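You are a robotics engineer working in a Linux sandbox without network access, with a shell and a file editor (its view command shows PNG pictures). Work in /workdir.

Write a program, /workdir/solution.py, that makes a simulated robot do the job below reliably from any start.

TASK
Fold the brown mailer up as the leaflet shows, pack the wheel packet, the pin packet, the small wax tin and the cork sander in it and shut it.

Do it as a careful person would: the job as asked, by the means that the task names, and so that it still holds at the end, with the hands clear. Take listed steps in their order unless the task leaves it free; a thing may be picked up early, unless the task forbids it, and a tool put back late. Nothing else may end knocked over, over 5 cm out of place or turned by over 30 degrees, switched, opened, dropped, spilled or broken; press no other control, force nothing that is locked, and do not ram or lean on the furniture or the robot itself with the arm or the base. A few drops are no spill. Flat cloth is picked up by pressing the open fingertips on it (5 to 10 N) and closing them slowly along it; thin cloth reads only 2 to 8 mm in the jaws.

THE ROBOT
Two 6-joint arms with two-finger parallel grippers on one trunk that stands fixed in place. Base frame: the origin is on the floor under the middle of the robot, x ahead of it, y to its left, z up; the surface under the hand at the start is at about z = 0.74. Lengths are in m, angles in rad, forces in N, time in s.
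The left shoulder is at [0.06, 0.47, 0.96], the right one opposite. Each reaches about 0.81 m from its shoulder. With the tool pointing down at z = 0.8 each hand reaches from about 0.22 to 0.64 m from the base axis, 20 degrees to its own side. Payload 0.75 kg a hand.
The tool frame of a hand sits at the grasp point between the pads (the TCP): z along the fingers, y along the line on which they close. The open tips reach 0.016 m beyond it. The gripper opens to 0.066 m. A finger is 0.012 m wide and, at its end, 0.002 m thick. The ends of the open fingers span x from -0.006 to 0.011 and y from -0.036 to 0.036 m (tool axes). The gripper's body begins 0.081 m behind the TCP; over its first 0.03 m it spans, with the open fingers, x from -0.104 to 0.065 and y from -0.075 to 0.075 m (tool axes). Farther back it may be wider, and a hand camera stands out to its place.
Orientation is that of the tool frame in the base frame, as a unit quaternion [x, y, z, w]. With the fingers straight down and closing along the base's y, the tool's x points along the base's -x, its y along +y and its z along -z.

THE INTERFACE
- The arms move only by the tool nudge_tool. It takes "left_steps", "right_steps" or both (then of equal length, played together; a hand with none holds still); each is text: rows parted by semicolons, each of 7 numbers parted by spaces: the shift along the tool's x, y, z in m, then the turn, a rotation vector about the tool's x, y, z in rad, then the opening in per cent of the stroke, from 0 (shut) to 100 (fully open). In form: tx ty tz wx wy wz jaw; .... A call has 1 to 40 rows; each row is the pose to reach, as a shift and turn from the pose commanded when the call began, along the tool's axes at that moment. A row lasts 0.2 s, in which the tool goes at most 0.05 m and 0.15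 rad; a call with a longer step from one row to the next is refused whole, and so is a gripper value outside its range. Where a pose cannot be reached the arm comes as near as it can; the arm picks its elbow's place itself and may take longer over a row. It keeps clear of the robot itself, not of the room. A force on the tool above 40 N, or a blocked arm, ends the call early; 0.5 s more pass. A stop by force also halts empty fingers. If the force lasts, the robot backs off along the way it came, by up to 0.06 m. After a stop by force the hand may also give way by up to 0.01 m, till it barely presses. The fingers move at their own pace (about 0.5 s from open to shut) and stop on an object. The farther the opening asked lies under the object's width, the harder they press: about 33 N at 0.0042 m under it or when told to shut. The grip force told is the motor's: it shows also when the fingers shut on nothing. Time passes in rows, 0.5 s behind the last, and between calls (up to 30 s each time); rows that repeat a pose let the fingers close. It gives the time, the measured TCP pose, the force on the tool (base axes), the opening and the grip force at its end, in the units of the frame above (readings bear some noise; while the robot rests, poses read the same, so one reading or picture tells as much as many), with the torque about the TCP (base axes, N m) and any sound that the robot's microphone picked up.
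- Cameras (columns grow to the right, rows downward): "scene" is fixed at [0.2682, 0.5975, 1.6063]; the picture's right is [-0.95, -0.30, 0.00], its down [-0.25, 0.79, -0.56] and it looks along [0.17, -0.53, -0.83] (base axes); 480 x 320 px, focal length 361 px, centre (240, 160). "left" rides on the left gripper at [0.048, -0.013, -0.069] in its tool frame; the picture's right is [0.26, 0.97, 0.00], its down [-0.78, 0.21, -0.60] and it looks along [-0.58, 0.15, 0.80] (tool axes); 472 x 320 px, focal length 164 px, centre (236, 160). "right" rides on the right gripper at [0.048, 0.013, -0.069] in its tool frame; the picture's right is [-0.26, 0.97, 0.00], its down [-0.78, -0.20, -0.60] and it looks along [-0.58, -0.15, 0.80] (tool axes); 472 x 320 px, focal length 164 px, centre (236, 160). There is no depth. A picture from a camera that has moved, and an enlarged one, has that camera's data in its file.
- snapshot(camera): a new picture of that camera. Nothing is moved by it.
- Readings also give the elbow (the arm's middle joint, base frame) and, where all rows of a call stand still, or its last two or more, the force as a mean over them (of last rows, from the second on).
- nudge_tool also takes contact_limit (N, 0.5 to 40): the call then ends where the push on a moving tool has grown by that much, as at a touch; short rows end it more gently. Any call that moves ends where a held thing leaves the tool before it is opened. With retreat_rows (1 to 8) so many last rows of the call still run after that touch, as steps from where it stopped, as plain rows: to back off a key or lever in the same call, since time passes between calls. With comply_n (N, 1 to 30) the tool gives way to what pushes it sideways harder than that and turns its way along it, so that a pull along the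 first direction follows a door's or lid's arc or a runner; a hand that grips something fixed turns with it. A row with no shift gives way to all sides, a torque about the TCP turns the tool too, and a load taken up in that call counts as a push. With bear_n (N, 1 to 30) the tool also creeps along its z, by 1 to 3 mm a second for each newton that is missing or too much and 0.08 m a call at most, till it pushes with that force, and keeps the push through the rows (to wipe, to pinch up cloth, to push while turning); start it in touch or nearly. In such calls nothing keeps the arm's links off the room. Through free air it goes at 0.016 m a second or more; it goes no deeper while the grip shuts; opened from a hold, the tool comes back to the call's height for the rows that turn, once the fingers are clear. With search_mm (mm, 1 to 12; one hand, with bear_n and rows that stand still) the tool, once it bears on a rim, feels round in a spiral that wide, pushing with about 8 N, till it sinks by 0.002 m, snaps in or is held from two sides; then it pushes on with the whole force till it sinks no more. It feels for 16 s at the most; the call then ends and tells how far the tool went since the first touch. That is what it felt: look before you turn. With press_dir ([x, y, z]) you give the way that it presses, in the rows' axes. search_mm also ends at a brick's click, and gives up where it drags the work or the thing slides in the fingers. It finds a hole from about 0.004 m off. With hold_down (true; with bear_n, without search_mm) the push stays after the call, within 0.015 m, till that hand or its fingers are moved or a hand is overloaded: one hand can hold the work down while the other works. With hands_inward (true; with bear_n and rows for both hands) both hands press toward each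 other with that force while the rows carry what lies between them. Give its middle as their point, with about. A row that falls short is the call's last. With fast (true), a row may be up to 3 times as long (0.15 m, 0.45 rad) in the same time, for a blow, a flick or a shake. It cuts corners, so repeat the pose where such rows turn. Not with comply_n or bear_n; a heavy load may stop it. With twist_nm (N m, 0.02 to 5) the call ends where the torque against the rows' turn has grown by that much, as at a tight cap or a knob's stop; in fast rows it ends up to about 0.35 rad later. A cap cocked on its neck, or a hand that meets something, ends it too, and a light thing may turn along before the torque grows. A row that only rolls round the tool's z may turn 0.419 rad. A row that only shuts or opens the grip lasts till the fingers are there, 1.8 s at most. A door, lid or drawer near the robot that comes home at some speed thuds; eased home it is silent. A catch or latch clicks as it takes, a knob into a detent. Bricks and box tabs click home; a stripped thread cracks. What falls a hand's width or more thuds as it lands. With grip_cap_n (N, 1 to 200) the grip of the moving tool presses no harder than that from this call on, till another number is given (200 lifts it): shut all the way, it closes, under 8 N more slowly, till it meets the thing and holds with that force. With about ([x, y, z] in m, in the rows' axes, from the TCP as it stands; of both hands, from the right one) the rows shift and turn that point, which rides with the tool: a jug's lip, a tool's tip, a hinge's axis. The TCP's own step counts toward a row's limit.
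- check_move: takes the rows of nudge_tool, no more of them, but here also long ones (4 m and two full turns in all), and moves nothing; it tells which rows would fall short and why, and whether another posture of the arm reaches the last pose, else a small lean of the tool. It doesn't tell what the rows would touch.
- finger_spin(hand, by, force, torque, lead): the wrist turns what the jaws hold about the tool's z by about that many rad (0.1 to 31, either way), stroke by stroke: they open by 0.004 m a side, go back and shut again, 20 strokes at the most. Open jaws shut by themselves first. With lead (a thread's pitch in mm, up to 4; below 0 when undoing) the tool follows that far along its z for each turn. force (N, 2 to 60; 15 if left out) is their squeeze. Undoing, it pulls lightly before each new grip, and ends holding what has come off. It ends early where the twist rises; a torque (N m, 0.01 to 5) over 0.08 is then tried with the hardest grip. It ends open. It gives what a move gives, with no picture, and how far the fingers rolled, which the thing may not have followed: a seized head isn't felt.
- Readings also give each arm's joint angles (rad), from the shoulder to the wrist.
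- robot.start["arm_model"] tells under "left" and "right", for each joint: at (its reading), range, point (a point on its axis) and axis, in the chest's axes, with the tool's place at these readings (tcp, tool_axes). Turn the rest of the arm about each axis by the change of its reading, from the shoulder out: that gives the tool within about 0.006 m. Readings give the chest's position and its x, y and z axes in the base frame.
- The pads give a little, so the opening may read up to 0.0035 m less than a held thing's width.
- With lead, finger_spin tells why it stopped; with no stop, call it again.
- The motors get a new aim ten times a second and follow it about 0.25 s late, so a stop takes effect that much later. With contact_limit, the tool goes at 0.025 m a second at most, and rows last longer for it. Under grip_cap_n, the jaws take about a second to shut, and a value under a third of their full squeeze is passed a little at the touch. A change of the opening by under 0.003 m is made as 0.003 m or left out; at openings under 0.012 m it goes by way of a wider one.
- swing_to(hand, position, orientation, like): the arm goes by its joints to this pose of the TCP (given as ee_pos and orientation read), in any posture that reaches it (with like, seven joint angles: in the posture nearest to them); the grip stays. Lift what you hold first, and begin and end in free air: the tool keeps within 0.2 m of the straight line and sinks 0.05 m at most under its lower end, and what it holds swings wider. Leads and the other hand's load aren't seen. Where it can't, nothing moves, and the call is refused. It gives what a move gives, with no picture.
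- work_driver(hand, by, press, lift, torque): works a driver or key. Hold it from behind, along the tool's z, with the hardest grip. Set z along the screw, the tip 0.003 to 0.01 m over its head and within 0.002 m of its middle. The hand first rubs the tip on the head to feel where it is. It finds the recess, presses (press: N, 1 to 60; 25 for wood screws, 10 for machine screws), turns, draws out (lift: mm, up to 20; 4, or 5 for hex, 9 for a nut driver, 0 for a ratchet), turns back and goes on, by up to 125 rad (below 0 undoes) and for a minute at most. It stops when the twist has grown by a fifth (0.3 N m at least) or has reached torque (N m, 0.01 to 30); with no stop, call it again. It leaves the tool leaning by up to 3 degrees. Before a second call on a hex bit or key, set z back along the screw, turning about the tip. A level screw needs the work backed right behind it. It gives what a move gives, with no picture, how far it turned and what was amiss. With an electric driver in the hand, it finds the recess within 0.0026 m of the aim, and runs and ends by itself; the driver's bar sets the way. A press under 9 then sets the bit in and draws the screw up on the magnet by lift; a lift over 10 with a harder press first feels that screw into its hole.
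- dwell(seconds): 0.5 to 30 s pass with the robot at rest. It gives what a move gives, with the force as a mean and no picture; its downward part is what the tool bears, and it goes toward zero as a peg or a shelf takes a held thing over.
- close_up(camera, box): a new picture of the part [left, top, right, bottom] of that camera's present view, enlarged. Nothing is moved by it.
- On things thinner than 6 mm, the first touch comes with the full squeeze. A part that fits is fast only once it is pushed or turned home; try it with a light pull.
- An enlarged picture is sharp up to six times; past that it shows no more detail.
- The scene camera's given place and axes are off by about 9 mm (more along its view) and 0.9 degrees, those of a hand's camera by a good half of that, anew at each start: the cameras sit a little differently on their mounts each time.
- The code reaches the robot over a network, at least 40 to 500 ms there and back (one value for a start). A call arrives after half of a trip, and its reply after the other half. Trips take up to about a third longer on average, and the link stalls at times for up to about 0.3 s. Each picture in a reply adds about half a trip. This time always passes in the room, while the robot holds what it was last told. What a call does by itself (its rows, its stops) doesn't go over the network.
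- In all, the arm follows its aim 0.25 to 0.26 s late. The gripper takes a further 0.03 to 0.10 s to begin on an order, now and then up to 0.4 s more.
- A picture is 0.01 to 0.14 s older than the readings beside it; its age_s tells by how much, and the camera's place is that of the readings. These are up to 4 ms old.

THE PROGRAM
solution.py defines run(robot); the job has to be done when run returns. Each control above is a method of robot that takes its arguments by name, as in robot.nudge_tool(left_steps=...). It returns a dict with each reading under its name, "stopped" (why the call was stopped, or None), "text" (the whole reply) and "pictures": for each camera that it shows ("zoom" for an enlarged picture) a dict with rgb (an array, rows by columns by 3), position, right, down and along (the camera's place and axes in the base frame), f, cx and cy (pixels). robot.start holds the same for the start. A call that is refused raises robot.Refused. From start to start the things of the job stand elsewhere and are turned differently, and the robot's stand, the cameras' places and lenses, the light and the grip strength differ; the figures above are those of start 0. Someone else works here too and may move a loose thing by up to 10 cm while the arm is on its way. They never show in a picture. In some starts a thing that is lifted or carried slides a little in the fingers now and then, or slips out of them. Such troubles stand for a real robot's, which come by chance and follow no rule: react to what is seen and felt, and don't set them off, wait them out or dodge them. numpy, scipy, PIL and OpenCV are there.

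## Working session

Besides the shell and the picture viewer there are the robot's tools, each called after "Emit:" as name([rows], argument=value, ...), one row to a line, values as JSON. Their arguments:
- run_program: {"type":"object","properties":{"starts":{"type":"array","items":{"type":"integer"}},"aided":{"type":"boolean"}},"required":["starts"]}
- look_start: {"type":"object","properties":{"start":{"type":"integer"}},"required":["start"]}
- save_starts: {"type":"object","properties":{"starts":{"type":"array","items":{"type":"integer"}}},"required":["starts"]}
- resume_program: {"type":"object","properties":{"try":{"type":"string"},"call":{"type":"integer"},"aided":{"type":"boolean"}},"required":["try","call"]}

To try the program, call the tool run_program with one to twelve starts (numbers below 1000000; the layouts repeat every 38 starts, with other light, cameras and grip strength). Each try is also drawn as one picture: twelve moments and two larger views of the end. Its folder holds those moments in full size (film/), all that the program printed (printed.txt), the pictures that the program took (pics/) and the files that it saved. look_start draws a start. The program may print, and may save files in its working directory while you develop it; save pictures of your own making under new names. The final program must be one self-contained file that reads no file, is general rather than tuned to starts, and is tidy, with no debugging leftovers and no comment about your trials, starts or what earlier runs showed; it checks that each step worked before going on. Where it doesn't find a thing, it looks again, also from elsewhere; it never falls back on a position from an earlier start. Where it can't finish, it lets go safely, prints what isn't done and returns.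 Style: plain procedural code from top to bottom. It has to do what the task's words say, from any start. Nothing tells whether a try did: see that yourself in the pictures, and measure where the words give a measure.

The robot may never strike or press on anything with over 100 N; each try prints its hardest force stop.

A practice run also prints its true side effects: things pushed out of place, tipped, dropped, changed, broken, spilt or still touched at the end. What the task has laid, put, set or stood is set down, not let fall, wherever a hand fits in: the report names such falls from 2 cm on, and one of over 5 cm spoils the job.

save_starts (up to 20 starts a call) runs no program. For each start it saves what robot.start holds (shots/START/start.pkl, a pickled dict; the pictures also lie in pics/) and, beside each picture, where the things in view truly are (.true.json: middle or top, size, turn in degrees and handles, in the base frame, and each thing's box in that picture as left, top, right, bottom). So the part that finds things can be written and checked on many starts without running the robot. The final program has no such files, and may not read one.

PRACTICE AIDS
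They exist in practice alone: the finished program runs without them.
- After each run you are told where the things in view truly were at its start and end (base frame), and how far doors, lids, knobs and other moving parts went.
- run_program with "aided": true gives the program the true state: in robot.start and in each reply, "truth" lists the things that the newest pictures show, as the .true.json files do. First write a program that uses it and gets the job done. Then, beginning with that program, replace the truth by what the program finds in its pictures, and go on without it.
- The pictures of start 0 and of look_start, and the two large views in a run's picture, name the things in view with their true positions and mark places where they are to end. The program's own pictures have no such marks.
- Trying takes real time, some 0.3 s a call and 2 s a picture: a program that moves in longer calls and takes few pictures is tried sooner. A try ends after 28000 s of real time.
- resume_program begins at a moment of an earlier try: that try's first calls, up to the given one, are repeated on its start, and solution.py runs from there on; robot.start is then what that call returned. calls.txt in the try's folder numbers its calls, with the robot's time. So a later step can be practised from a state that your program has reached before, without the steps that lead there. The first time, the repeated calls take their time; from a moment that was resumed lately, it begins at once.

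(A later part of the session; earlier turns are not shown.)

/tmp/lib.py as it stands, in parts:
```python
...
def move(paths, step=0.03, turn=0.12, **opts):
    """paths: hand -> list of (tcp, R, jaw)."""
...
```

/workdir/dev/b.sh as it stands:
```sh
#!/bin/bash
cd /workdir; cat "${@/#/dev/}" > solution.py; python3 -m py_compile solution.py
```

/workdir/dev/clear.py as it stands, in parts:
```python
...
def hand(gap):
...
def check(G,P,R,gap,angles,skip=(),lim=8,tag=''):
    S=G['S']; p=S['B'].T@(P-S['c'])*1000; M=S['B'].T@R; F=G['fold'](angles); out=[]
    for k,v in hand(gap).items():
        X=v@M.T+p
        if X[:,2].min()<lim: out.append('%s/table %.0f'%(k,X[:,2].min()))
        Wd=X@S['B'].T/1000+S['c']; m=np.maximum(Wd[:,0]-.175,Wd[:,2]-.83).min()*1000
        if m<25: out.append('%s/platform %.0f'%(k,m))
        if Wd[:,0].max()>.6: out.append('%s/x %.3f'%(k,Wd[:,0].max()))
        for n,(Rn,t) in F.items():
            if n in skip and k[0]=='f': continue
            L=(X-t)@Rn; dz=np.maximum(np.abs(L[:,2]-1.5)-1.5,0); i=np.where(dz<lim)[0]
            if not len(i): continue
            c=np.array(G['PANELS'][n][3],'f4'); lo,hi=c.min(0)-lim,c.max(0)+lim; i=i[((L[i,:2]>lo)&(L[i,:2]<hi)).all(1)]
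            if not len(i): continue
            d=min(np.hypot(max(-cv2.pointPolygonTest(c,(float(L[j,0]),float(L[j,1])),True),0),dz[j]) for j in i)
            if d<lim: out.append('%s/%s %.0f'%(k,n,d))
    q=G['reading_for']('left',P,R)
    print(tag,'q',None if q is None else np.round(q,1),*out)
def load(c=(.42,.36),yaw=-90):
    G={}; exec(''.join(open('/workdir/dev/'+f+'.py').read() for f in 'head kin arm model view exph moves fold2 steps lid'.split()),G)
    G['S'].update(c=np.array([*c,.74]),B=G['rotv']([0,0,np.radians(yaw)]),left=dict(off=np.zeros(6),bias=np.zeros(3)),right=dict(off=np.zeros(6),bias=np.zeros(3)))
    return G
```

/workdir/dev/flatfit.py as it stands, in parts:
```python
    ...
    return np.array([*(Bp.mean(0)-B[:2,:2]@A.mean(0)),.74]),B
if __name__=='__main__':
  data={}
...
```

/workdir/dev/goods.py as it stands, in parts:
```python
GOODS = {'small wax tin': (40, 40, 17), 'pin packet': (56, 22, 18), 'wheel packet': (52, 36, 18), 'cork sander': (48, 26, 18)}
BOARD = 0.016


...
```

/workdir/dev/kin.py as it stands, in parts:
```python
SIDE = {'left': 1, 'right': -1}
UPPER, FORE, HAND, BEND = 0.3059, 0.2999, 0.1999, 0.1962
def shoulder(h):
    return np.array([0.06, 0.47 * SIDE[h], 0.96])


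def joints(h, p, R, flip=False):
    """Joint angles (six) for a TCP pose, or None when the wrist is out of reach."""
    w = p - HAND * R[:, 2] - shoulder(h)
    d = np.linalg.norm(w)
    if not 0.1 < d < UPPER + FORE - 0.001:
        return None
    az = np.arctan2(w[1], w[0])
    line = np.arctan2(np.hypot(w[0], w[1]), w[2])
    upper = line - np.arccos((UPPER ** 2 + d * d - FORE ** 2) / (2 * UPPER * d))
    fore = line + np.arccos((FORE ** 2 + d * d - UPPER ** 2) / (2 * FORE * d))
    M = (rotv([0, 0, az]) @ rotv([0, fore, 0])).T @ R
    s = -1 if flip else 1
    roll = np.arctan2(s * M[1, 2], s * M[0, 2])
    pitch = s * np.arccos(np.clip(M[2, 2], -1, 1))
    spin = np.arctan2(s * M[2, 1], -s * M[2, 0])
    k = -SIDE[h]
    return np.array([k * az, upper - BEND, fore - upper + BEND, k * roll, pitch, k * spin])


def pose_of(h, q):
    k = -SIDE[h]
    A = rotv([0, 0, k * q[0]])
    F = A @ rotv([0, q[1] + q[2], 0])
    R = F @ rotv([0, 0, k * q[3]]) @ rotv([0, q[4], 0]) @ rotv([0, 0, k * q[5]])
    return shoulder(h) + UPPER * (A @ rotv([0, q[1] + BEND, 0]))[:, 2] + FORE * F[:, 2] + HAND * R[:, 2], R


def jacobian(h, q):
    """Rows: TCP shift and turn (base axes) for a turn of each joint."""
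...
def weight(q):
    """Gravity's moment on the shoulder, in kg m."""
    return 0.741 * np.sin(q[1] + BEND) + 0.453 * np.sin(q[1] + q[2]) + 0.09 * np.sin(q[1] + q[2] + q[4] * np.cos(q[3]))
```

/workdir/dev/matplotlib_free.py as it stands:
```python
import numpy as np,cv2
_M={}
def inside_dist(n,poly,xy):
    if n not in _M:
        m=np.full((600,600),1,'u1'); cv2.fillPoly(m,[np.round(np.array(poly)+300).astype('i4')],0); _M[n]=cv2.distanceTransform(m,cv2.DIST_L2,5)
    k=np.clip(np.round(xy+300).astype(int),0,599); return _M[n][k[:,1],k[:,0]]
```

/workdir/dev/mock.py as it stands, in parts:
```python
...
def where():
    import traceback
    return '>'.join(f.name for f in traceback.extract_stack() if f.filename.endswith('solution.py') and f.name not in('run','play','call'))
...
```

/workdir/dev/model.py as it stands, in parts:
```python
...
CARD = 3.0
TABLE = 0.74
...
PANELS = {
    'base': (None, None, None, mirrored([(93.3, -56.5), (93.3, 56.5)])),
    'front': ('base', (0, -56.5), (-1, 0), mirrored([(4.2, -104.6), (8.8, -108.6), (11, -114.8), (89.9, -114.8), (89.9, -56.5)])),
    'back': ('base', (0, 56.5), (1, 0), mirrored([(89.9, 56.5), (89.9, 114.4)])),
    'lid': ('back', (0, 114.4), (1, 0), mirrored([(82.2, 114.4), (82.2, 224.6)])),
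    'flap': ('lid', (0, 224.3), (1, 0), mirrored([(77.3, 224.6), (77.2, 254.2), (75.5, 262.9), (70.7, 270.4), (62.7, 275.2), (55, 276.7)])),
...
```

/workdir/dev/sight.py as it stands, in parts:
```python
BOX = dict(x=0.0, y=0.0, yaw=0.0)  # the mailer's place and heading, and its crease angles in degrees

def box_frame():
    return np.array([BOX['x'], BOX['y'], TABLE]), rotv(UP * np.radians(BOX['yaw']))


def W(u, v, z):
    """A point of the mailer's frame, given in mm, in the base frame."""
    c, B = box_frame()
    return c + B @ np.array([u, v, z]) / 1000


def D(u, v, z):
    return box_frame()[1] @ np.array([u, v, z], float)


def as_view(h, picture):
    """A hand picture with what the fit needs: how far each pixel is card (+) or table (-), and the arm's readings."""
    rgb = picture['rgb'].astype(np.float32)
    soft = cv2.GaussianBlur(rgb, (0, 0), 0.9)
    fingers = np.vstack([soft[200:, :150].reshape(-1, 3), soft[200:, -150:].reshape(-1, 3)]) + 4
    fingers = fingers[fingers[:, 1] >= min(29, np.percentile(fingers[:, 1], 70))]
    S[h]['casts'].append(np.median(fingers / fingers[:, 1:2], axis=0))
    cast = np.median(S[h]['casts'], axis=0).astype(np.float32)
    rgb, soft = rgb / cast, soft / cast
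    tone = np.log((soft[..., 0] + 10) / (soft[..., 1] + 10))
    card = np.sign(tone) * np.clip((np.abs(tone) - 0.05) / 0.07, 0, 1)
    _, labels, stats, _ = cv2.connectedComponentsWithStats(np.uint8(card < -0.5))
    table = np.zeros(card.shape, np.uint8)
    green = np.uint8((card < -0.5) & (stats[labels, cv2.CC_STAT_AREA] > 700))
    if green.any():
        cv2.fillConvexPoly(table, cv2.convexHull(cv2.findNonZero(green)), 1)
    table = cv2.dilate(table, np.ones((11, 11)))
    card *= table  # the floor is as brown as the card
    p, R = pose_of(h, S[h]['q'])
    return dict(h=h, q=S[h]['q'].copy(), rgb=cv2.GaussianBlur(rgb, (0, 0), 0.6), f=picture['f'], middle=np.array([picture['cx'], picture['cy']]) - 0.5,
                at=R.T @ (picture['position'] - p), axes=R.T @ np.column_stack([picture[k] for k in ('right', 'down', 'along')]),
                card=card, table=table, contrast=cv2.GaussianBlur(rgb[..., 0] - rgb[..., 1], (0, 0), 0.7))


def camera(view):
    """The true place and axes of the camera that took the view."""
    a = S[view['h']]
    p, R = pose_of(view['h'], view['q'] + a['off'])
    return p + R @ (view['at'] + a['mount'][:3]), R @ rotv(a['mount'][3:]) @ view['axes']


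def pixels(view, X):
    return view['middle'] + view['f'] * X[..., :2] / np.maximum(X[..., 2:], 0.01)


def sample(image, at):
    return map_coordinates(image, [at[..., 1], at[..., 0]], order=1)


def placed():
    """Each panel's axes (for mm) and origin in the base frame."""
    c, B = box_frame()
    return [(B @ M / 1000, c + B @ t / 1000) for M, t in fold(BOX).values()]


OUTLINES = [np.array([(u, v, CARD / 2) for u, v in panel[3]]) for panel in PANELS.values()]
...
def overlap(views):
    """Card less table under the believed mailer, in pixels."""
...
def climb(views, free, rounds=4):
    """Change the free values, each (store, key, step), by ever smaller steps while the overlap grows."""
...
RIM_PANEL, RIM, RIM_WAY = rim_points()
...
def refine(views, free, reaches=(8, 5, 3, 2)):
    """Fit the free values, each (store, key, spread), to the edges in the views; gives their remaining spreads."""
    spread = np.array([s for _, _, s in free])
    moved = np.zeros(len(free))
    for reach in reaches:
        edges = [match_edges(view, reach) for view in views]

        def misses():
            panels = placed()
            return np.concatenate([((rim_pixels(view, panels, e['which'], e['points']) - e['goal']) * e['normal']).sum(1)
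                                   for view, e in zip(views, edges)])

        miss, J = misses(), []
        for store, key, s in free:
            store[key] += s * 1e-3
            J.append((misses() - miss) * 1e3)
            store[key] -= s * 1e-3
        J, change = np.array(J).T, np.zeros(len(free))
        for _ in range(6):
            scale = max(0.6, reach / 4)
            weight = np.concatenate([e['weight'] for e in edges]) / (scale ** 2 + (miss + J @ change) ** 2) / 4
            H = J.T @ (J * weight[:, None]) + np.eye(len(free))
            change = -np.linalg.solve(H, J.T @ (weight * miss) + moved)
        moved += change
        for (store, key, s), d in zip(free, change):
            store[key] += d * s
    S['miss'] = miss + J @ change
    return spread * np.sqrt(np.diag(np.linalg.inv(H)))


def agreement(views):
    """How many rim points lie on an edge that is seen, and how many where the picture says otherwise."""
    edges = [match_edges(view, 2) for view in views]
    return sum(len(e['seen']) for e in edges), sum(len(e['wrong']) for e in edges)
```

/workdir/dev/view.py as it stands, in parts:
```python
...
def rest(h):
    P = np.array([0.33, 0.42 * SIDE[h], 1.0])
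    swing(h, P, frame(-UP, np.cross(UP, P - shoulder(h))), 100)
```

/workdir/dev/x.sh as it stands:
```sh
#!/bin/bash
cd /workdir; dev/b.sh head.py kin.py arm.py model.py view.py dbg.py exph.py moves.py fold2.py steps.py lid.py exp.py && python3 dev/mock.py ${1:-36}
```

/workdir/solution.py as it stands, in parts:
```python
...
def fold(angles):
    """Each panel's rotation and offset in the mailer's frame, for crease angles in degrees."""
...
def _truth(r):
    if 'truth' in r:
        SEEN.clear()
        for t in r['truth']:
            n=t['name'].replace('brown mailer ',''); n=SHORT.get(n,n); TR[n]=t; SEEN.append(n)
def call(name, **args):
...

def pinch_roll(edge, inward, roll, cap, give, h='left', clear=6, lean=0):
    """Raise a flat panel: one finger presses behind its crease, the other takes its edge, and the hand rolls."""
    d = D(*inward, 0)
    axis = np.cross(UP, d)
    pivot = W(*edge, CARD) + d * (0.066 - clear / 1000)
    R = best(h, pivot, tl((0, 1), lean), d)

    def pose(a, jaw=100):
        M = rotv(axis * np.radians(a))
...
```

```bash
mkdir -p /workdir/src; cd /workdir/src; cp ../dev/model.py ../dev/sight.py ../dev/goods.py .; cat > head.py <<'E'
"""Fold the roll-end mailer, pack the four goods in it and shut it.

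Both arms are first calibrated on the flat blank. From then on a model of the mailer is fitted to the left hand's
pictures after each move. The left hand folds; the right one holds the mailer down and fetches the goods.
"""
import cv2
import numpy as np
from scipy.ndimage import map_coordinates
from scipy.spatial import cKDTree
from scipy.spatial.transform import Rotation as Rot

UP = np.array([0, 0, 1.0])
S = {}  # what is known of the robot


class Trouble(Exception):
    pass


def unit(v):
    v = np.asarray(v, float)
    return v / np.linalg.norm(v)


def rotv(v):
    return cv2.Rodrigues(np.asarray(v, float).reshape(3, 1))[0]


def yawed(degrees):
    return rotv(UP * np.radians(degrees))


def turn_of(R):
    return Rot.from_matrix(R).as_rotvec()


def frame(z, y):
    """Tool axes with the fingers along z, closing as nearly as may be along y."""
    z = unit(z)
    y = unit(np.asarray(y, float) - z * np.dot(y, z))
    return np.column_stack([np.cross(y, z), y, z])


def leaning(way, tilt):
    """The direction that is tilted from straight down toward a level way."""
    return unit(np.asarray(way) * [1, 1, 0]) * np.sin(np.radians(tilt)) - UP * np.cos(np.radians(tilt))


def stages(table, n):
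    """The rows of a table from its second on, with n steps from each to the next."""
    table = np.array(table, float)
    return [a + (b - a) * k / n for a, b in zip(table, table[1:]) for k in range(1, n + 1)]


E
(echo "# ---------------------------------------------------------------- the arms"; echo; cat ../dev/kin.py | sed '/^$/N;/^\n$/D' >/dev/null; cat ../dev/kin.py) > kin.py
cat > arm.py <<'E'
TIP = np.array([0.0025, 0, 0.016])
STIFF = np.array([250.0, 265, 227, 30, 100, 30])
STROKE = 0.066


def note_readings(reply):
    for h in SIDE:
        if h + '_ee_pos' in reply:
            a = S[h]
            a['p'] = np.array(reply[h + '_ee_pos'])
            a['R'] = Rot.from_quat(reply[h + '_orientation']).as_matrix()
            a['q'] = np.delete(reply[h + '_joint angles'], 2)
            a['q'][:3] += np.linalg.lstsq(jacobian(h, a['q'])[:3, :3], a['p'] - pose_of(h, a['q'])[0], rcond=0.05)[0]
            a['f'] = np.array(reply.get(h + '_mean force', reply[h + '_ft_force']))
            a['gap'] = reply[h + '_finger_gap']
    return reply


def call(name, **args):
    try:
        reply = getattr(S['robot'], name)(**args)
    except S['robot'].Refused as refusal:
        raise Trouble('%s was refused: %s' % (name, refusal))
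    S['clicks'] += sum(row.count('click') for row in reply['text'].split('\n') if row.startswith('heard'))
    return note_readings(reply)


def tip_pose(h, q):
    """Where the fingertips truly are at these joint readings."""
    p, R = pose_of(h, q + S[h]['off'])
    return p + R @ TIP, R


def tip(h):
    return tip_pose(h, S[h]['q'])[0]


def finger(h, way):
    """The tip of the finger that lies toward this way."""
    P, R = tip_pose(h, S[h]['q'])
    return P + R[:, 1] * np.sign(R[:, 1] @ way) * S[h]['gap'] / 2


def aim(h):
    return tip_pose(h, S[h]['want'])


def reading_for(h, P, R):
    q = joints(h, P - R @ TIP, R)
    return None if q is None else q - S[h]['off']


def easy(h, P, R):
    """Whether the arm takes this pose well inside its joints' ranges."""
    q = reading_for(h, P, R)
    return q is not None and 0.3 < q[4] < 2.1 and abs(q[3]) < 2.7 and abs(q[5]) < 2.9 and q[1] < 1.15 and 0.4 < q[2] < 2.9


def handy(h, P, z, y):
    """Tool axes along z and y, turned the way round that twists the wrist less."""
    ways = [frame(z, y), frame(z, -y)]
    twists = [reading_for(h, P, R) for R in ways]
    return ways[int(np.argmin([9 if q is None else abs(q[5]) for q in twists]))]


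def lag(h, q, way):
    """How far the command must lead each joint as it moves this way (-1 to 1) against its friction."""
    load, trim = weight(q), S[h]['trim']
    friction = np.array([0.003, 0.003 + 0.019 * load, 0.007, 0.003, 0.005, 0.003])
    return way * friction + np.array([0, -0.026 * load, -0.004, 0, 0, 0]) + np.where(way > 0, trim[0], trim[1]) * np.abs(way)


def forget_aim(h):
    a = S[h]
    a['cmd'], a['want'], a['way'] = (a['p'], a['R']), a['q'].copy(), np.zeros(6)


def settle(h):
    """Command the pose that the arm reads, so that the command is known again."""
    p, R = S[h]['p'], S[h]['R']
    call('swing_to', hand=h, position=p.tolist(), orientation=Rot.from_matrix(R).as_quat().tolist())
    S[h]['cmd'], S[h]['want'], S[h]['pressing'] = (p, R), S[h]['q'].copy(), False


def line(h, points, step=0.03, turn=0.1):
    """Joint rows that take the fingertips straight through points, each (place, axes, opening in mm)."""
    p, R = aim(h)
    rows = []
    for p1, R1, jaw in points:
        w = turn_of(R.T @ R1)
        n = max(1, int(np.ceil(max(np.linalg.norm(p1 - p) / step, np.linalg.norm(w) / turn) - 1e-6)))
        for k in range(1, n + 1):
            q = reading_for(h, p + (p1 - p) * k / n, R @ rotv(w * k / n))
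            if q is None:
                raise Trouble('the %s arm cannot reach %s' % (h, np.round(p1, 3)))
            rows.append((q, jaw))
        p, R = p1, R1
    return rows


def sweep(h, q0, q1):
    """Joint angles on the way from q0 to q1, all turning evenly."""
    n = int(max(np.abs(q1 - q0).max() / 0.1, np.abs((q1 - q0)[[1, 2, 4]].sum()) / 0.1,
                np.linalg.norm(pose_of(h, q1)[0] - pose_of(h, q0)[0]) / 0.035)) + 1
    return stages([q0, q1], n)


def percent(jaw):
    return np.clip(jaw / 10 / STROKE, 0, 100)


def play(h, rows, push=0, learn=False, **options):
    """Play joint rows, pushing down with push newtons. Gives False if a held thing left the fingers on the way."""
    a = S[h]
    start, last, steps = a['q'], a['q'], [a['cmd']]
    for q, jaw in rows:
        a['way'] = np.clip(a['way'] + (q - last) / 0.0015, -1, 1)
        p1, R1 = pose_of(h, q + lag(h, q, a['way']) - (jacobian(h, q)[2] * push / STIFF if push else 0))
        (p, R), last = steps[-1][:2], q
        w = turn_of(R.T @ R1)
        n = int(max(np.linalg.norm(p1 - p) / 0.048, np.linalg.norm(w) / 0.145)) + 1
        steps += [(p + (p1 - p) * k / n, R @ rotv(w * k / n), jaw) for k in range(1, n + 1)]
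    steps = steps[1:]
    while steps:
        p0, R0 = a['cmd']
        turns = [turn_of(R0.T @ R) for _, R, _ in steps[:40]]
        n = next((k for k, w in enumerate(turns) if np.linalg.norm(w) > 2.8), len(turns))
        text = ';'.join(' '.join('%.6f' % x for x in [*(R0.T @ (p - p0)), *w, percent(jaw)]) for (p, _, jaw), w in zip(steps[:n], turns))
        a['cmd'], a['jaw'], steps = steps[n - 1][:2], steps[n - 1][2], steps[n:]
        reply = call('nudge_tool', **{h + '_steps': text}, **options)
        if reply['stopped'] or 'out of reach' in reply['text']:
            forget_aim(h)
            if 'left the tool' in str(reply['stopped']):
                return False
            raise Trouble(reply['stopped'] or 'a move of the %s arm fell short' % h)
    a['want'] = rows[-1][0]
    if learn:
        moved = (np.abs(a['way']) > 0.99) & ((a['q'] - start) * a['way'] > 0.004)
        miss = np.clip(a['want'] - a['q'], -0.01, 0.01) * moved
        a['trim'] += 0.6 * np.array([miss * (a['way'] > 0), miss * (a['way'] < 0)])
    return True


def follow(h, points, step=0.03, turn=0.1, **options):
    """Play through the points, going on where the robot stops because the card leaves the fingers."""
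    for _ in range(4):
        if play(h, line(h, points, step, turn), **options):
            return
        near = np.argmin([np.linalg.norm(p[0] - tip(h)) for p in points])
        points = points[min(near + 1, len(points) - 1):]


def go(h, P, R=None, jaw=None, **options):
    follow(h, [(P, aim(h)[1] if R is None else R, S[h]['jaw'] if jaw is None else jaw)], **options)


def away(h, shift):
    """Draw the hand off from what it touches."""
    go(h, aim(h)[0] + shift, step=0.015)
    if S[h]['pressing']:
        settle(h)


def bear(h, points, force, **options):
    """Follow the points while pushing straight down with this force."""
    S[h]['pressing'] = True
    return play(h, line(h, points), bear_n=force, press_dir=(S[h]['cmd'][1].T @ -UP).tolist(), **options)


def land(h, P, force=4):
    """Lower the fingertips onto whatever lies at P until they press lightly."""
    go(h, P + UP * 0.018, step=0.015, learn=True)
    go(h, P + UP * 0.006, step=0.006, learn=True)
    free = S[h]['f'][2]
    for z in np.arange(0.0045, -0.012, -0.0015):
        go(h, P + UP * z)
        if S[h]['f'][2] - free > force:
            return
    raise Trouble('the %s hand felt nothing where the mailer should be' % h)


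def grip(h, jaw, force=200):
    """Move only the fingers; gives the gap in mm at which they come to rest."""
    S[h]['jaw'] = jaw
    for _ in range(4):
        gap = S[h]['gap']
        call('nudge_tool', **{h + '_steps': '0 0 0 0 0 0 %.1f' % percent(jaw)}, grip_cap_n=force)
        if abs(S[h]['gap'] - gap) < 0.001 or abs(S[h]['gap'] - jaw / 1000) < 0.001:
            break
    return S[h]['gap'] * 1000


def begin(robot):
    S.update(robot=robot, clicks=0)
    for h in SIDE:
        S[h] = dict(off=np.zeros(6), mount=np.zeros(6), way=np.zeros(6), trim=np.zeros((2, 6)), casts=[])
    note_readings(robot.start)
    for h in SIDE:
        a, picture = S[h], robot.start['pictures'][h]
        a['lens'] = a['R'].T @ (picture['position'] - a['p'])
        a['ray'] = a['R'].T @ unit(picture['along'] - 0.33 * picture['down'])  # passes just clear of the fingers
    call('dwell', seconds=0.5)
    for h in SIDE:
        settle(h)
        S[h]['jaw'] = S[h]['gap'] * 1000


E
cat > roam.py <<'E'
# ---------------------------------------------------------------- moving about and looking

def face_points():
    """Points spread over every panel, with the panel's number."""
    rows = []
    for k, outline in enumerate(OUTLINES):
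        low, high = outline.min(0), outline.max(0)
        rows += [(k, u, v, CARD / 2) for u in np.arange(low[0] + 6, high[0], 10) for v in np.arange(low[1] + 6, high[1], 10)
                 if cv2.pointPolygonTest(np.float32(outline[:, :2]), (u, v), False) > 0]
    rows = np.array(rows)
    return np.r_[rows[:, 0].astype(int), RIM_PANEL], np.r_[rows[:, 1:], RIM]


FACE_PANEL, FACE = face_points()


def balls(h, q, jaw):
    """The middles and radii of balls that enclose the hand and the forearm."""
    parts = [(0, s * (jaw / 2 + y), -z, r) for s in (1, -1) for y, z, r in ((2, 4, 5), (5, 16, 10), (9, 33, 15), (13, 53, 20), (16, 75, 25))]
    parts += [(0, y, -102, 21) for y in (-60, -30, 0, 30, 60)]
    parts += [(50, -13 * SIDE[h], -99, 21), (-10, 0, -132, 32), (-52, 0, -134, 28), (-90, 0, -134, 30), (0, 0, -175, 40), (0, 0, -216, 42)]
    parts = np.array(parts) / 1000
    P, R = tip_pose(h, q)
    X = P + parts[:, :3] @ R.T
    elbow = shoulder(h) + UPPER * (rotv(UP * -SIDE[h] * q[0]) @ rotv([0, q[1] + BEND, 0]))[:, 2]
    return np.r_[X, np.linspace(X[-1], elbow, 6)[1:]], np.r_[parts[:, 3], [0.045] * 5]


def surroundings(h, but=None):
    """What an arm has to keep clear of: the mailer and the goods as points, and the other arm as balls."""
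    M, t = (np.array(part)[FACE_PANEL] for part in zip(*placed()))
    points = [np.einsum('nij,nj->ni', M, FACE) + t]
    for name, (place, yaw) in THINGS.items():
        if name != but:
            face = np.stack(np.meshgrid(*[np.linspace(-0.5, 0.5, 7)] * 2, [0]), -1).reshape(-1, 3) * GOODS[name] / 1000
            points.append(place + face @ yawed(yaw).T)
    other = 'right' if h == 'left' else 'left'
    return cKDTree(np.vstack(points)), balls(other, S[other]['q'], S[other]['jaw'])


def room(h, q, jaw, around):
    """The least distance of the arm from the mailer, the goods, the other arm, the table, the robot's stand and the leaflet."""
    tree, (others, radii) = around
    X, r = balls(h, q, jaw)
    height = X[:, 2] - TABLE
    gaps = [tree.query(X)[0], (np.linalg.norm(X[:, None] - others, axis=2) - radii).min(1) - 0.02, height,
            np.maximum(X[:, 0] - 0.18, X[:, 2] - 0.835), 0.61 - X[:, 0] + 0.3 * height]
    return (np.min(gaps, axis=0) - r).min()


def upright(R):
    axis = np.cross(R[:, 2], -UP)
    return rotv(axis / (np.linalg.norm(axis) + 1e-9) * np.arccos(np.clip(-R[2, 2], -1, 1))) @ R


def travel(h, P, R, jaw):
    """Take the hand through free air to a pose, by the first of some ways that keeps clear of everything."""
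    start, goal = S[h]['want'], reading_for(h, P, R)
    if goal is None:
        raise Trouble('the %s arm cannot reach %s' % (h, np.round(P, 3)))
    around, wide = surroundings(h), max(jaw, S[h]['jaw'])
    need = [min(0.025, room(h, q, wide, around) - 0.002) for q in (start, goal)]

    def stops(P, R):
        yield None
        for rise, axes in ((0.04, R), (0.09, upright(R)), (0.17, upright(R))):
            for aside in (0, D(0, -0.07, 0), unit((P - W(0, 30, 0)) * [1, 1, 0]) * 0.07):
                if easy(h, P + UP * rise + aside, axes):
                    yield reading_for(h, P + UP * rise + aside, axes)

    ways = [[start] + [q for q in (a, b) if q is not None] + [goal] for a in stops(*aim(h)) for b in stops(P, R)]
    ways.sort(key=lambda way: np.linalg.norm(np.diff(way, axis=0) * [3, 3, 3, 1, 1, 0.5], axis=1).sum() + 0.1 * len(way))
    best, ends = (-9, None), [aim(h)[0], P]
    for way in ways:
        rows, spare = [q for a, b in zip(way, way[1:]) for q in sweep(h, a, b) + [b]], 9
        for q in rows:
            asked = min(0.025, *[n + 0.25 * np.linalg.norm(tip_pose(h, q)[0] - end) for n, end in zip(need, ends)])
            spare = min(spare, room(h, q, wide, around) - asked)
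            if spare < best[0]:
                break
        if spare > best[0]:
            best = spare, rows
        if spare > 0:
            break
    if not play(h, [(q, jaw) for q in best[1][:-1]], learn=True):
        travel(h, P, R, jaw)


def park(h):
    """Lift the hand off, if it holds the mailer down, and take it out of the other's way."""
    if S[h]['pressing']:
        away(h, UP * 0.04)
    P = np.array([0.33, 0.58, 0.98]) if h == 'left' else np.array([0.35, -0.35, 0.95])
    if np.linalg.norm(aim(h)[0] - P) > 0.02:
        travel(h, P, frame(-UP, np.cross(UP, P - shoulder(h))), S[h]['jaw'])


def snapshot(h):
    call('dwell', seconds=0.5)
    return as_view(h, call('snapshot', camera=h)['pictures'][h])


def gaze(h, target, way, tilt, distance, spins=range(-150, 151, 30), jaw=0):
    """A view of the target, looking as nearly as the arm can along the level way; a list of one, or none."""
    a, options = S[h], []
    for aside, steeper, farther in np.ndindex(5, 3, 2):
        d = leaning(yawed(20 * (aside - 2)) @ way, tilt - 10 * steeper)
        for spin in spins:
            R = frame(d, np.cross(UP, target - shoulder(h))) @ yawed(spin * SIDE[h]) @ frame(a['ray'], [0, 1, 0]).T
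            P = target - d * (distance + 0.05 * farther) + R @ (TIP - a['lens'])
            if easy(h, P, R):
                q = reading_for(h, P, R)
                options.append((abs(aside - 2) + steeper + farther + 0.3 * np.abs(q - a['want']).max(), q))
    around = surroundings(h)
    for _, q in sorted(options, key=lambda option: option[0]):
        if room(h, q, jaw, around) > 0.03:
            travel(h, *tip_pose(h, q), jaw)
            return [snapshot(h)]
    return []


def fits(views):
    seen, wrong = agreement(views)
    return seen > 40 * len(views) and wrong < 0.3 * seen


ROUND = {  # azimuth from the arm's own direction, tilt, distance and spin of the views that calibrate each arm
    'left': [(-30, 40, 0.38, -150), (-30, 40, 0.38, 90), (0, 17, 0.42, 0), (-120, 40, 0.26, -150), (90, 40, 0.26, -30),
             (-60, 40, 0.32, -60), (0, 40, 0.26, 60), (120, 20, 0.26, 90), (-90, 40, 0.26, 60), (60, 40, 0.26, -120)],
    'right': [(30, 40, 0.32, 30), (-30, 40, 0.26, -30), (0, 40, 0.38, -120), (-60, 40, 0.38, -150), (0, 40, 0.38, 150), (30, 20, 0.38, 150)]}


def survey(h, target, some):
    return [view for azimuth, tilt, distance, spin in some
            for view in gaze(h, target, yawed(azimuth * SIDE[h]) @ (target - shoulder(h)), tilt, distance, [spin], 66)]


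def calibrate():
    """Find the flat blank, and from it the errors of the joints' readings and of the cameras' mounts."""
    place = [(BOX, 'x', 0.05), (BOX, 'y', 0.05), (BOX, 'yaw', 10)]
    errors = {h: [(S[h]['off'], k, s) for k, s in enumerate((0.02, 0.012, 0.012, 0.07, 0.03, 0.05))]
              + [(S[h]['mount'], k, 0.007) for k in range(6)] for h in SIDE}
    for x, y in ((0.37, 0.2), (0.37, 0.3), (0.35, 0.1), (0.37, 0.2)):
        park('right')
        views, guesses = survey('left', np.array([x, y, TABLE]), ROUND['left'][:3]), []
        for yaw in range(-180, 180, 30):
            BOX.update(x=x, y=y, yaw=yaw)
            S['left']['off'][:] = S['left']['mount'][:] = 0
            climb(views, [(BOX, 'x', 0.06), (BOX, 'y', 0.06), (BOX, 'yaw', 12)], 3)
            refine(views, place + errors['left'][:6], (20, 12, 8, 5, 3))
            guesses.append((np.subtract(*agreement(views)), dict(BOX), S['left']['off'].copy()))
        score, box, S['left']['off'][:] = max(guesses, key=lambda guess: guess[0])
        BOX.update(box)
        if score < 100:
            continue
        target = np.clip(W(0, 30, 0), [0.33, 0.14, 0], [0.40, 0.26, 1])
        views += survey('left', target, ROUND['left'][3:])
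        refine(views, place + errors['left'], (16, 12, 8, 5, 3, 2))
        park('left')
        more = survey('right', target - [0, 0.1, 0], ROUND['right'])
        park('right')
        refine(more, errors['right'], (24, 24, 16, 12, 8, 5, 3, 2))
        refine(views + more, place + errors['left'] + errors['right'], (3, 2, 2, 2))
        if len(more) > 3 and sum(not fits([view]) for view in views + more) < 3:
            return
    raise Trouble('the flat mailer was not found')


def fit_mailer(views, loose):
    """Fit the mailer's place and creases to the views; the loose creases may be far from what is expected."""
    expected = dict(BOX)
    place = [(BOX, 'x', 0.016), (BOX, 'y', 0.016), (BOX, 'yaw', 6)]
    for _ in range(2):
        for name in loose:
            angles = [a for a in expected[name] + np.arange(-120, 121, 6) if -70 < a < 130]
            scores = []
            for BOX[name] in angles:
                scores.append(overlap(views) - 0.4 * len(views) * abs(BOX[name] - expected[name]))
            BOX[name] = angles[np.argmax(scores)]
        climb(views, place)
    refine(views, place + [(BOX, name, 10 if name in loose else 2) for name in CREASES])
    return fits(views)


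def look(*loose, su=-1):
    """Find the mailer anew, mainly from its side su, with the angles of the loose creases."""
    expected, views = dict(BOX), []
    distance = 0.33 if BOX['back'] > 30 and BOX['lid'] < 60 else 0.27
    for way, farther in (((0, 1), 0), ((-su, 0), 0), ((su, 0), 0), ((-su, 1), 0.1), ((su, 1), 0.1), ((-su, -1), 0.1)):
        views = views[-2:] + gaze('left', W(su * 40, 0, 20), D(*way, 0), 35, distance + farther)
        for doubts in (loose, CREASES[:4] + list(loose)) if len(views) > 1 else ():
            if fit_mailer(views, doubts):
                return
            BOX.update(expected)
    raise Trouble('the mailer was not found again')


E
python3 - <<'E'
s=open('model.py').read()
s="# ---------------------------------------------------------------- the mailer\n\n"+s.lstrip('\n')
i=s.index("SLOTS ="); j=s.index('\n',i)
s=s[:i]+"CREASES = list(PANELS)[1:]\nBOX = dict.fromkeys(['x', 'y', 'yaw'] + CREASES, 0.0)  # its place, heading and crease angles (degrees)"+s[j:]
t=open('sight.py').read()
i=t.index('def box_frame'); j=t.index('def as_view')
s=s.rstrip('\n')+"\n\n\n"+t[i:j].replace("rotv(UP * np.radians(BOX['yaw']))","yawed(BOX['yaw'])")
t="# ---------------------------------------------------------------- fitting the mailer to pictures\n\n"+t[j:].rstrip('\n')+"\n\n\n"
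t=t.replace("""    fingers = np.vstack([soft[200:, :150].reshape(-1, 3), soft[200:, -150:].reshape(-1, 3)]) + 4
    fingers = fingers[fingers[:, 1] >= min(29, np.percentile(fingers[:, 1], 70))]
    S[h]['casts'].append(np.median(fingers / fingers[:, 1:2], axis=0))
""","""    if S[h]['gap'] > 0.06:  # the open fingers fill the lower corners, and they are grey
        fingers = np.vstack([soft[200:, :150].reshape(-1, 3), soft[200:, -150:].reshape(-1, 3)]) + 4
        fingers = fingers[fingers[:, 1] >= min(29, np.percentile(fingers[:, 1], 70))]
        S[h]['casts'].append(np.median(fingers / fingers[:, 1:2], axis=0))
""")
t=t.replace("""    S['miss'] = miss + J @ change
    return spread * np.sqrt(np.diag(np.linalg.inv(H)))
""","").replace("""    spread = np.array([s for _, _, s in free])
""","").replace("; gives their remaining spreads","")
open('model.py','w').write(s); open('sight.py','w').write(t)
g=open('goods.py').read().lstrip('\n')
g="# ---------------------------------------------------------------- finding the goods\n\n"+g.replace("BOARD = 0.016\n","THINGS = {}  # for each that has been found: the middle of its top face, and its heading\nBOARD = 0.016\n").rstrip('\n')+"\n\n\n"
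open('goods.py','w').write(g)
k=open('kin.py').read().replace("def joints(h, p, R, flip=False):","def joints(h, p, R):").replace("""    s = -1 if flip else 1
    roll = np.arctan2(s * M[1, 2], s * M[0, 2])
    pitch = s * np.arccos(np.clip(M[2, 2], -1, 1))
    spin = np.arctan2(s * M[2, 1], -s * M[2, 0])
""","""    roll, pitch, spin = np.arctan2(M[1, 2], M[0, 2]), np.arccos(np.clip(M[2, 2], -1, 1)), np.arctan2(M[2, 1], -M[2, 0])
""")
open('kin.py','w').write(k.rstrip('\n')+'\n\n\n')
E
```

```text
(no output)
```

```bash
cd /workdir/src; cat > work.py <<'E'
# ---------------------------------------------------------------- handling the card

def named(panel, su):
    """The panel on the side su: -1 is the mailer's left, 1 its right."""
    return panel + ('R' if su > 0 else 'L')


def on_panel(panel, at, angles, off=0):
    """The point off mm beyond a panel's outer face."""
    M, t = fold(angles)[panel]
    return W(*(M @ [*at, -off] + t))


def panel_pose(hold, angles, jaw=0):
    """The fingers on both faces of a panel; hold is its name, a place and a heading on it, and the hand's way round."""
    panel, at, heading, sign = hold
    M = fold(angles)[panel][0]
    return on_panel(panel, at, angles, -CARD / 2), frame(D(*(M @ unit([*heading, 0]))), sign * D(*M[:, 2])), jaw


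def toward(azimuth, tilt, su):
    """Tool axes, camera on top, for fingers tilted toward an azimuth (0 inward from the side su, 90 toward the lid)."""
    way = D(-su * np.cos(np.radians(azimuth)), np.sin(np.radians(azimuth)), 0)
    return frame(leaning(way, tilt), np.cross(way, UP))


def approach(pose, out, rise=0.04):
    """Bring the left hand to a pose, the last stretch straight from out."""
    P, R, jaw = pose
    travel('left', P + out + UP * rise, R, jaw)
    go('left', P + out, step=0.015, learn=True)
    go('left', P, step=0.008)


def pinch(thickness):
    if abs(grip('left', 0) - thickness) > 0.6 * thickness:
        raise Trouble('the fingers missed the card')


def lead(points, **options):
    """Lead the card that the left hand grips."""
    if not play('left', line('left', points, **options)):
        raise Trouble('the card slipped from the fingers')


def let_go(jaw, back=0.05):
    grip('left', jaw)
    away('left', -aim('left')[1][:, 2] * back)


def carry(x, y, yaw, **options):
    """Move the left hand so that the mailer slides with it to this place and heading."""
    (P, R), start = aim('left'), W(0, 0, 0)
    shift, turn = [x, y, TABLE] - start, (yaw - BOX['yaw'] + 180) % 360 - 180
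    points = [(start + shift * s + yawed(turn * s) @ (P - start), yawed(turn * s) @ R, S['left']['jaw']) for s in np.arange(1, 9) / 8]
    held = play('left', line('left', points, 0.01, 0.05), **options)
    turn = np.degrees(turn_of(aim('left')[1] @ R.T)[2])
    BOX['x'], BOX['y'], _ = aim('left')[0] + yawed(turn) @ (start - P)
    BOX['yaw'] += turn
    if not held:
        raise Trouble('the mailer slipped from the fingers')


def stands_at(x, y, yaw, near=0.015, degrees=6):
    return np.hypot(BOX['x'] - x, BOX['y'] - y) < near and abs((BOX['yaw'] - yaw + 180) % 360 - 180) < degrees


def hold_down(su, at=(84, -14), jaw=50):
    """Pin the side su with the right hand's open fingertips: on its finished wall, or where it lies flat."""
    if S['right']['pressing']:
        return
    if BOX[named('outer', su)] > 45:
        P, R = W(su * at[0], at[1], 60), toward(0, 45, su)
    else:
        P, jaw = W(su * 188, 0, CARD), 66
        out = P - shoulder('right')
        R = frame(leaning(out, np.interp(np.hypot(*out[:2]), [0.55, 0.64, 0.72], [5, 28, 47])), np.cross(UP, out))
    travel('left', W(-su * 130, -60, 170), aim('left')[1], S['left']['jaw'])
    travel('right', P + UP * 0.06 + D(su * 0.03, 0, 0), R, jaw)
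    land('right', P)
    bear('right', [(*aim('right'), jaw)] * 6, 16, hold_down=True)
    look(su=-su)


# ---------------------------------------------------------------- front and back walls

def slide_blank(x):
    """Draw the flat blank to where the left arm has room round it: first aside, then square."""
    for _ in range(6):
        if stands_at(x, 0.33, -85, 0.025, 10):
            return
        P = W(-186, 0, CARD)
        travel('left', P + UP * 0.05, handy('left', P, -UP, D(0, 1, 0)), 66)
        land('left', P)
        S['left']['pressing'] = True
        aside = BOX['y'] < 0.29
        carry(x, 0.33, BOX['yaw'] if aside else -85, bear_n=6)
        away('left', UP * 0.06)
        look()
    raise Trouble('the blank would not slide into place')


def pinch_roll(ear, sv):
    """Raise a flat ear a little: one fingertip presses behind its crease, the other takes its edge, and the hand rolls."""
    roll, squeeze, give = (34, 5, 7) if BOX[ear] < 8 else (40, 3, 10)
    inward, pivot = D(1, 0, 0), W(-81.8, sv * 80, CARD)
    R = handy('left', pivot, -UP, inward)

    def pose(angle, jaw=66):
        M = rotv(D(0, np.radians(angle), 0))
        return pivot - M @ inward * STROKE / 2, M @ R, jaw

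    def heights(angle, force):
        bear('left', [pose(angle)] * 3, force)
        return finger('left', -inward)[2], finger('left', inward)[2]

    P, tilted, _ = pose(-5)
    travel('left', P + UP * 0.06, tilted, 66)
    grip('left', 66, squeeze)
    land('left', P + UP * 0.003)
    pivot += aim('left')[0] - P
    table, angle = heights(-5, 12)[0], 0.5
    outer, inner = heights(angle, 12)
    step = inner - table
    if step > 0.0015:
        for _ in range(4):
            miss = outer - inner + step - 0.0007  # the outer fingertip is to skim the table
            if abs(miss) < 0.00025:
                break
            angle -= 0.8 * np.degrees(miss / STROKE)
            outer, inner = heights(angle, 14)
        gap = grip('left', 43.6, squeeze)
        if gap > 47:
            bear('left', [pose(angle + (roll - angle) * (k / 36) ** 1.6, gap - give) for k in range(1, 37)], 10)
            BOX[ear] += 12
    away('left', UP * 0.05 + inward * 0.01)


def take_ear(hold, angles, jaw):
    P, R, _ = panel_pose(hold, angles)
    approach((P, R, jaw), -unit(R[:, 2] * [1, 1, 0]) * 0.035, 0.05)
    pinch(CARD)


def bend(hold, wall, path):
    """Lead the gripped ear through pairs of angles, its wall's and its own."""
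    for a, b in zip(path, path[1:]):
        steps = stages([a, b], int(np.abs(np.subtract(a, b)).max() / 4) + 1)
        lead([panel_pose(hold, {wall: w, hold[0]: e}) for w, e in steps])
        BOX[wall], BOX[hold[0]] = b


def crease_ear(wall, ear, sv, station):
    """Take the raised ear by its faces, set the blank straight by it, and crease it well."""
    hold, level = (ear, (-118, sv * 82), (1, 0), -1), BOX[wall]
    take_ear(hold, {wall: level, ear: 42}, 40)
    carry(*station)
    bend(hold, wall, [(level, 42), (level, 118), (level, 62)])
    let_go(24)
    BOX[ear] = 57


def lift_wall(wall, ear, sv, station):
    """Lever the wall up by its ear, and far enough over that it stays upright."""
    hold, start = (ear, (-104, sv * 98), (0.84, -sv * 0.54), -sv), (BOX[wall], BOX[ear])
    take_ear(hold, BOX, 26)
    path = [pair for pair in ((30, 40), (50, 20), (90, 0)) if pair[0] > start[0] + 5]
    bend(hold, wall, [start] + path[:-1])
    carry(*station)
    bend(hold, wall, [(BOX[wall], BOX[ear]), (90, 0), (125, -25), (145, -50)])
    for force in (16, 25):
        bear('left', [panel_pose(hold, {wall: 152, ear: -58})] * 8, force)
    settle('left')
    bend(hold, wall, [(145, -50), (125, -25), (97, 0)])
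    let_go(24, 0.07)
    BOX[wall] = 83


def raise_wall(wall, flat_station, half_station):
    sv, ear = (1, 'earB') if wall == 'back' else (-1, 'earF')
    for _ in range(14):
        if BOX[wall] > 72:
            return
        if BOX[ear + 'L'] + 0.8 * BOX[wall] > 47:
            lift_wall(wall, ear + 'L', sv, half_station)
            look(wall, ear + 'L', ear + 'R')
            continue
        if BOX[ear + 'L'] > 21:
            crease_ear(wall, ear + 'L', sv, flat_station)
        else:
            pinch_roll(ear + 'L', sv)
        look(ear + 'L')
    raise Trouble('the %s wall would not stand' % wall)


# ---------------------------------------------------------------- ears and side walls

def back_ear_pose(su, angle):
    """The shut fingertips behind the back ear."""
    ear = named('earB', su)
    P = on_panel(ear, (su * 130, 72), {'back': BOX['back'], ear: angle}, 4.5)
    return P, toward(np.interp(angle, [70, 160], [0, 65]), np.interp(angle, [30, 90], [44, 38]), su), 0


def front_ear_pose(su, angle):
    """One fingertip outside the front wall, the other outside its ear."""
    ear = named('earF', su)
    angles, off = {'front': BOX['front'], ear: angle}, 9 * np.cos(np.radians(angle / 2))
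    a, b = on_panel('front', (su * 60, -95), angles, off), on_panel(ear, (su * 120, -95), angles, off)
    return (a + b) / 2, frame(leaning(D(0, 1, 0), np.interp(angle, [0, 120], [10, 0])), b - a), np.linalg.norm(a - b) * 1000


def fold_ears(su):
    back, front = named('earB', su), named('earF', su)
    for _ in range(4):
        if min(BOX[back], BOX[front]) > 65:
            return
        hold_down(-su)
        if BOX[back] <= 65:
            start = min(BOX[back], 0) - 15
            approach(back_ear_pose(su, start), D(su * 0.05, 0, 0.04))
            follow('left', [back_ear_pose(su, e) for e in [*np.arange(start, 166, 5), *range(150, 69, -10)]])
            away('left', -aim('left')[1][:, 2] * 0.07)
            BOX[back] = 85
        if BOX[front] <= 65:
            start = min(BOX[front], 0) - 5
            approach(front_ear_pose(su, start), D(0, -0.012, 0), 0.06)
            follow('left', [front_ear_pose(su, e) for e in [*np.arange(start, 164, 4), *range(150, 69, -10)]])
            away('left', UP * 0.07)
            BOX[front] = 86
        look(back, front, su=su)
    raise Trouble('the ears would not stay in')


def tipped_pose(su, wall, angle, drop=0):
    """The grip on the front wall while the mailer is tipped over its crease on the side su."""
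    P, R, _ = panel_pose(('front', (-su * 30, -100), (su * 0.64, 0.77), 1), {'front': wall})
    M, pivot = rotv(D(0, su * np.radians(angle), 0)), W(su * 93.3, 0, CARD / 2)
    return pivot + M @ (P - pivot) - UP * drop, M @ R, 0


def start_side(su, station):
    """Tip the mailer onto its side, so that the table creases the outer wall and a finger gets under it."""
    outer = named('outer', su)
    for _ in range(4):
        if BOX[outer] > 20 and stands_at(*station):
            return
        park('right')
        look(su=su)
        wall = BOX['front']
        P, R, _ = tipped_pose(su, wall, 0)
        approach((P, R, 40), -R[:, 2] * 0.04)
        pinch(CARD)
        if BOX[outer] <= 20:
            lead([tipped_pose(su, wall, e, 0.002 * min(1, e / 20)) for e in range(4, 81, 4)])
            BOX[outer] = 35
            lead([tipped_pose(su, wall, e) for e in range(76, -1, -4)])
        lead([tipped_pose(su, 91, 0)])
        carry(*station)
        let_go(26)
        look(outer, su=su)
    raise Trouble('the outer wall would not rise')


WRAP = [  # outer wall, top strip, inner wall; the hand's tilt and its lean toward the front; its place on the inner wall
    (22, 0, 0, 48, 15, 25, 42), (50, 2, 2, 48, 18, 28, 42), (75, 4, 4, 48, 22, 32, 42), (90, 14, 12, 46, 26, 36, 42),
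    (90, 45, 12, 40, 32, 40, 42), (90, 65, 12, 32, 38, 42, 42), (90, 90, 15, 18, 40, 42, 40), (90, 90, 45, 2, 40, 42, 38)]


def astride(su, inner_tip, tilt, lean, gap, jaw):
    """The hand over the side wall with its inner fingertip at a place of the mailer's frame."""
    tilt, lean = np.radians([tilt, lean])
    y, z = np.array([-su * np.cos(tilt), 0, np.sin(tilt)]), np.array([-su * np.sin(tilt), np.tan(lean), -np.cos(tilt)])
    return W(*(inner_tip - y * gap / 2)), frame(D(*z), D(*y) * -su), jaw


def wrap_pose(su, outer, top, inner, tilt, lean, v, r):
    """One fingertip on the inner wall, the other finger behind the outer wall."""
    M, t = fold({named('outer', su): outer, named('top', su): top, named('inner', su): inner})[named('inner', su)]
    b = M @ [su * (158 + r), v, 0] + t
    gap = np.clip((96 - su * b[0]) / np.cos(np.radians(tilt)) + np.interp(inner, [12, 55], [10, 0]), 12, 66)
    return astride(su, b, tilt, lean, gap, gap)


def squeeze_pose(su, tilt, lean, z, spare):
    """The fingers on both faces of the double wall, spare mm wider than it."""
    shut = 9 + max(0, (60 - z) * np.tan(np.radians(-tilt - 7.5)))
    return astride(su, np.array([su * 85.5, 42, z]), tilt, lean, shut - spare, shut + spare)


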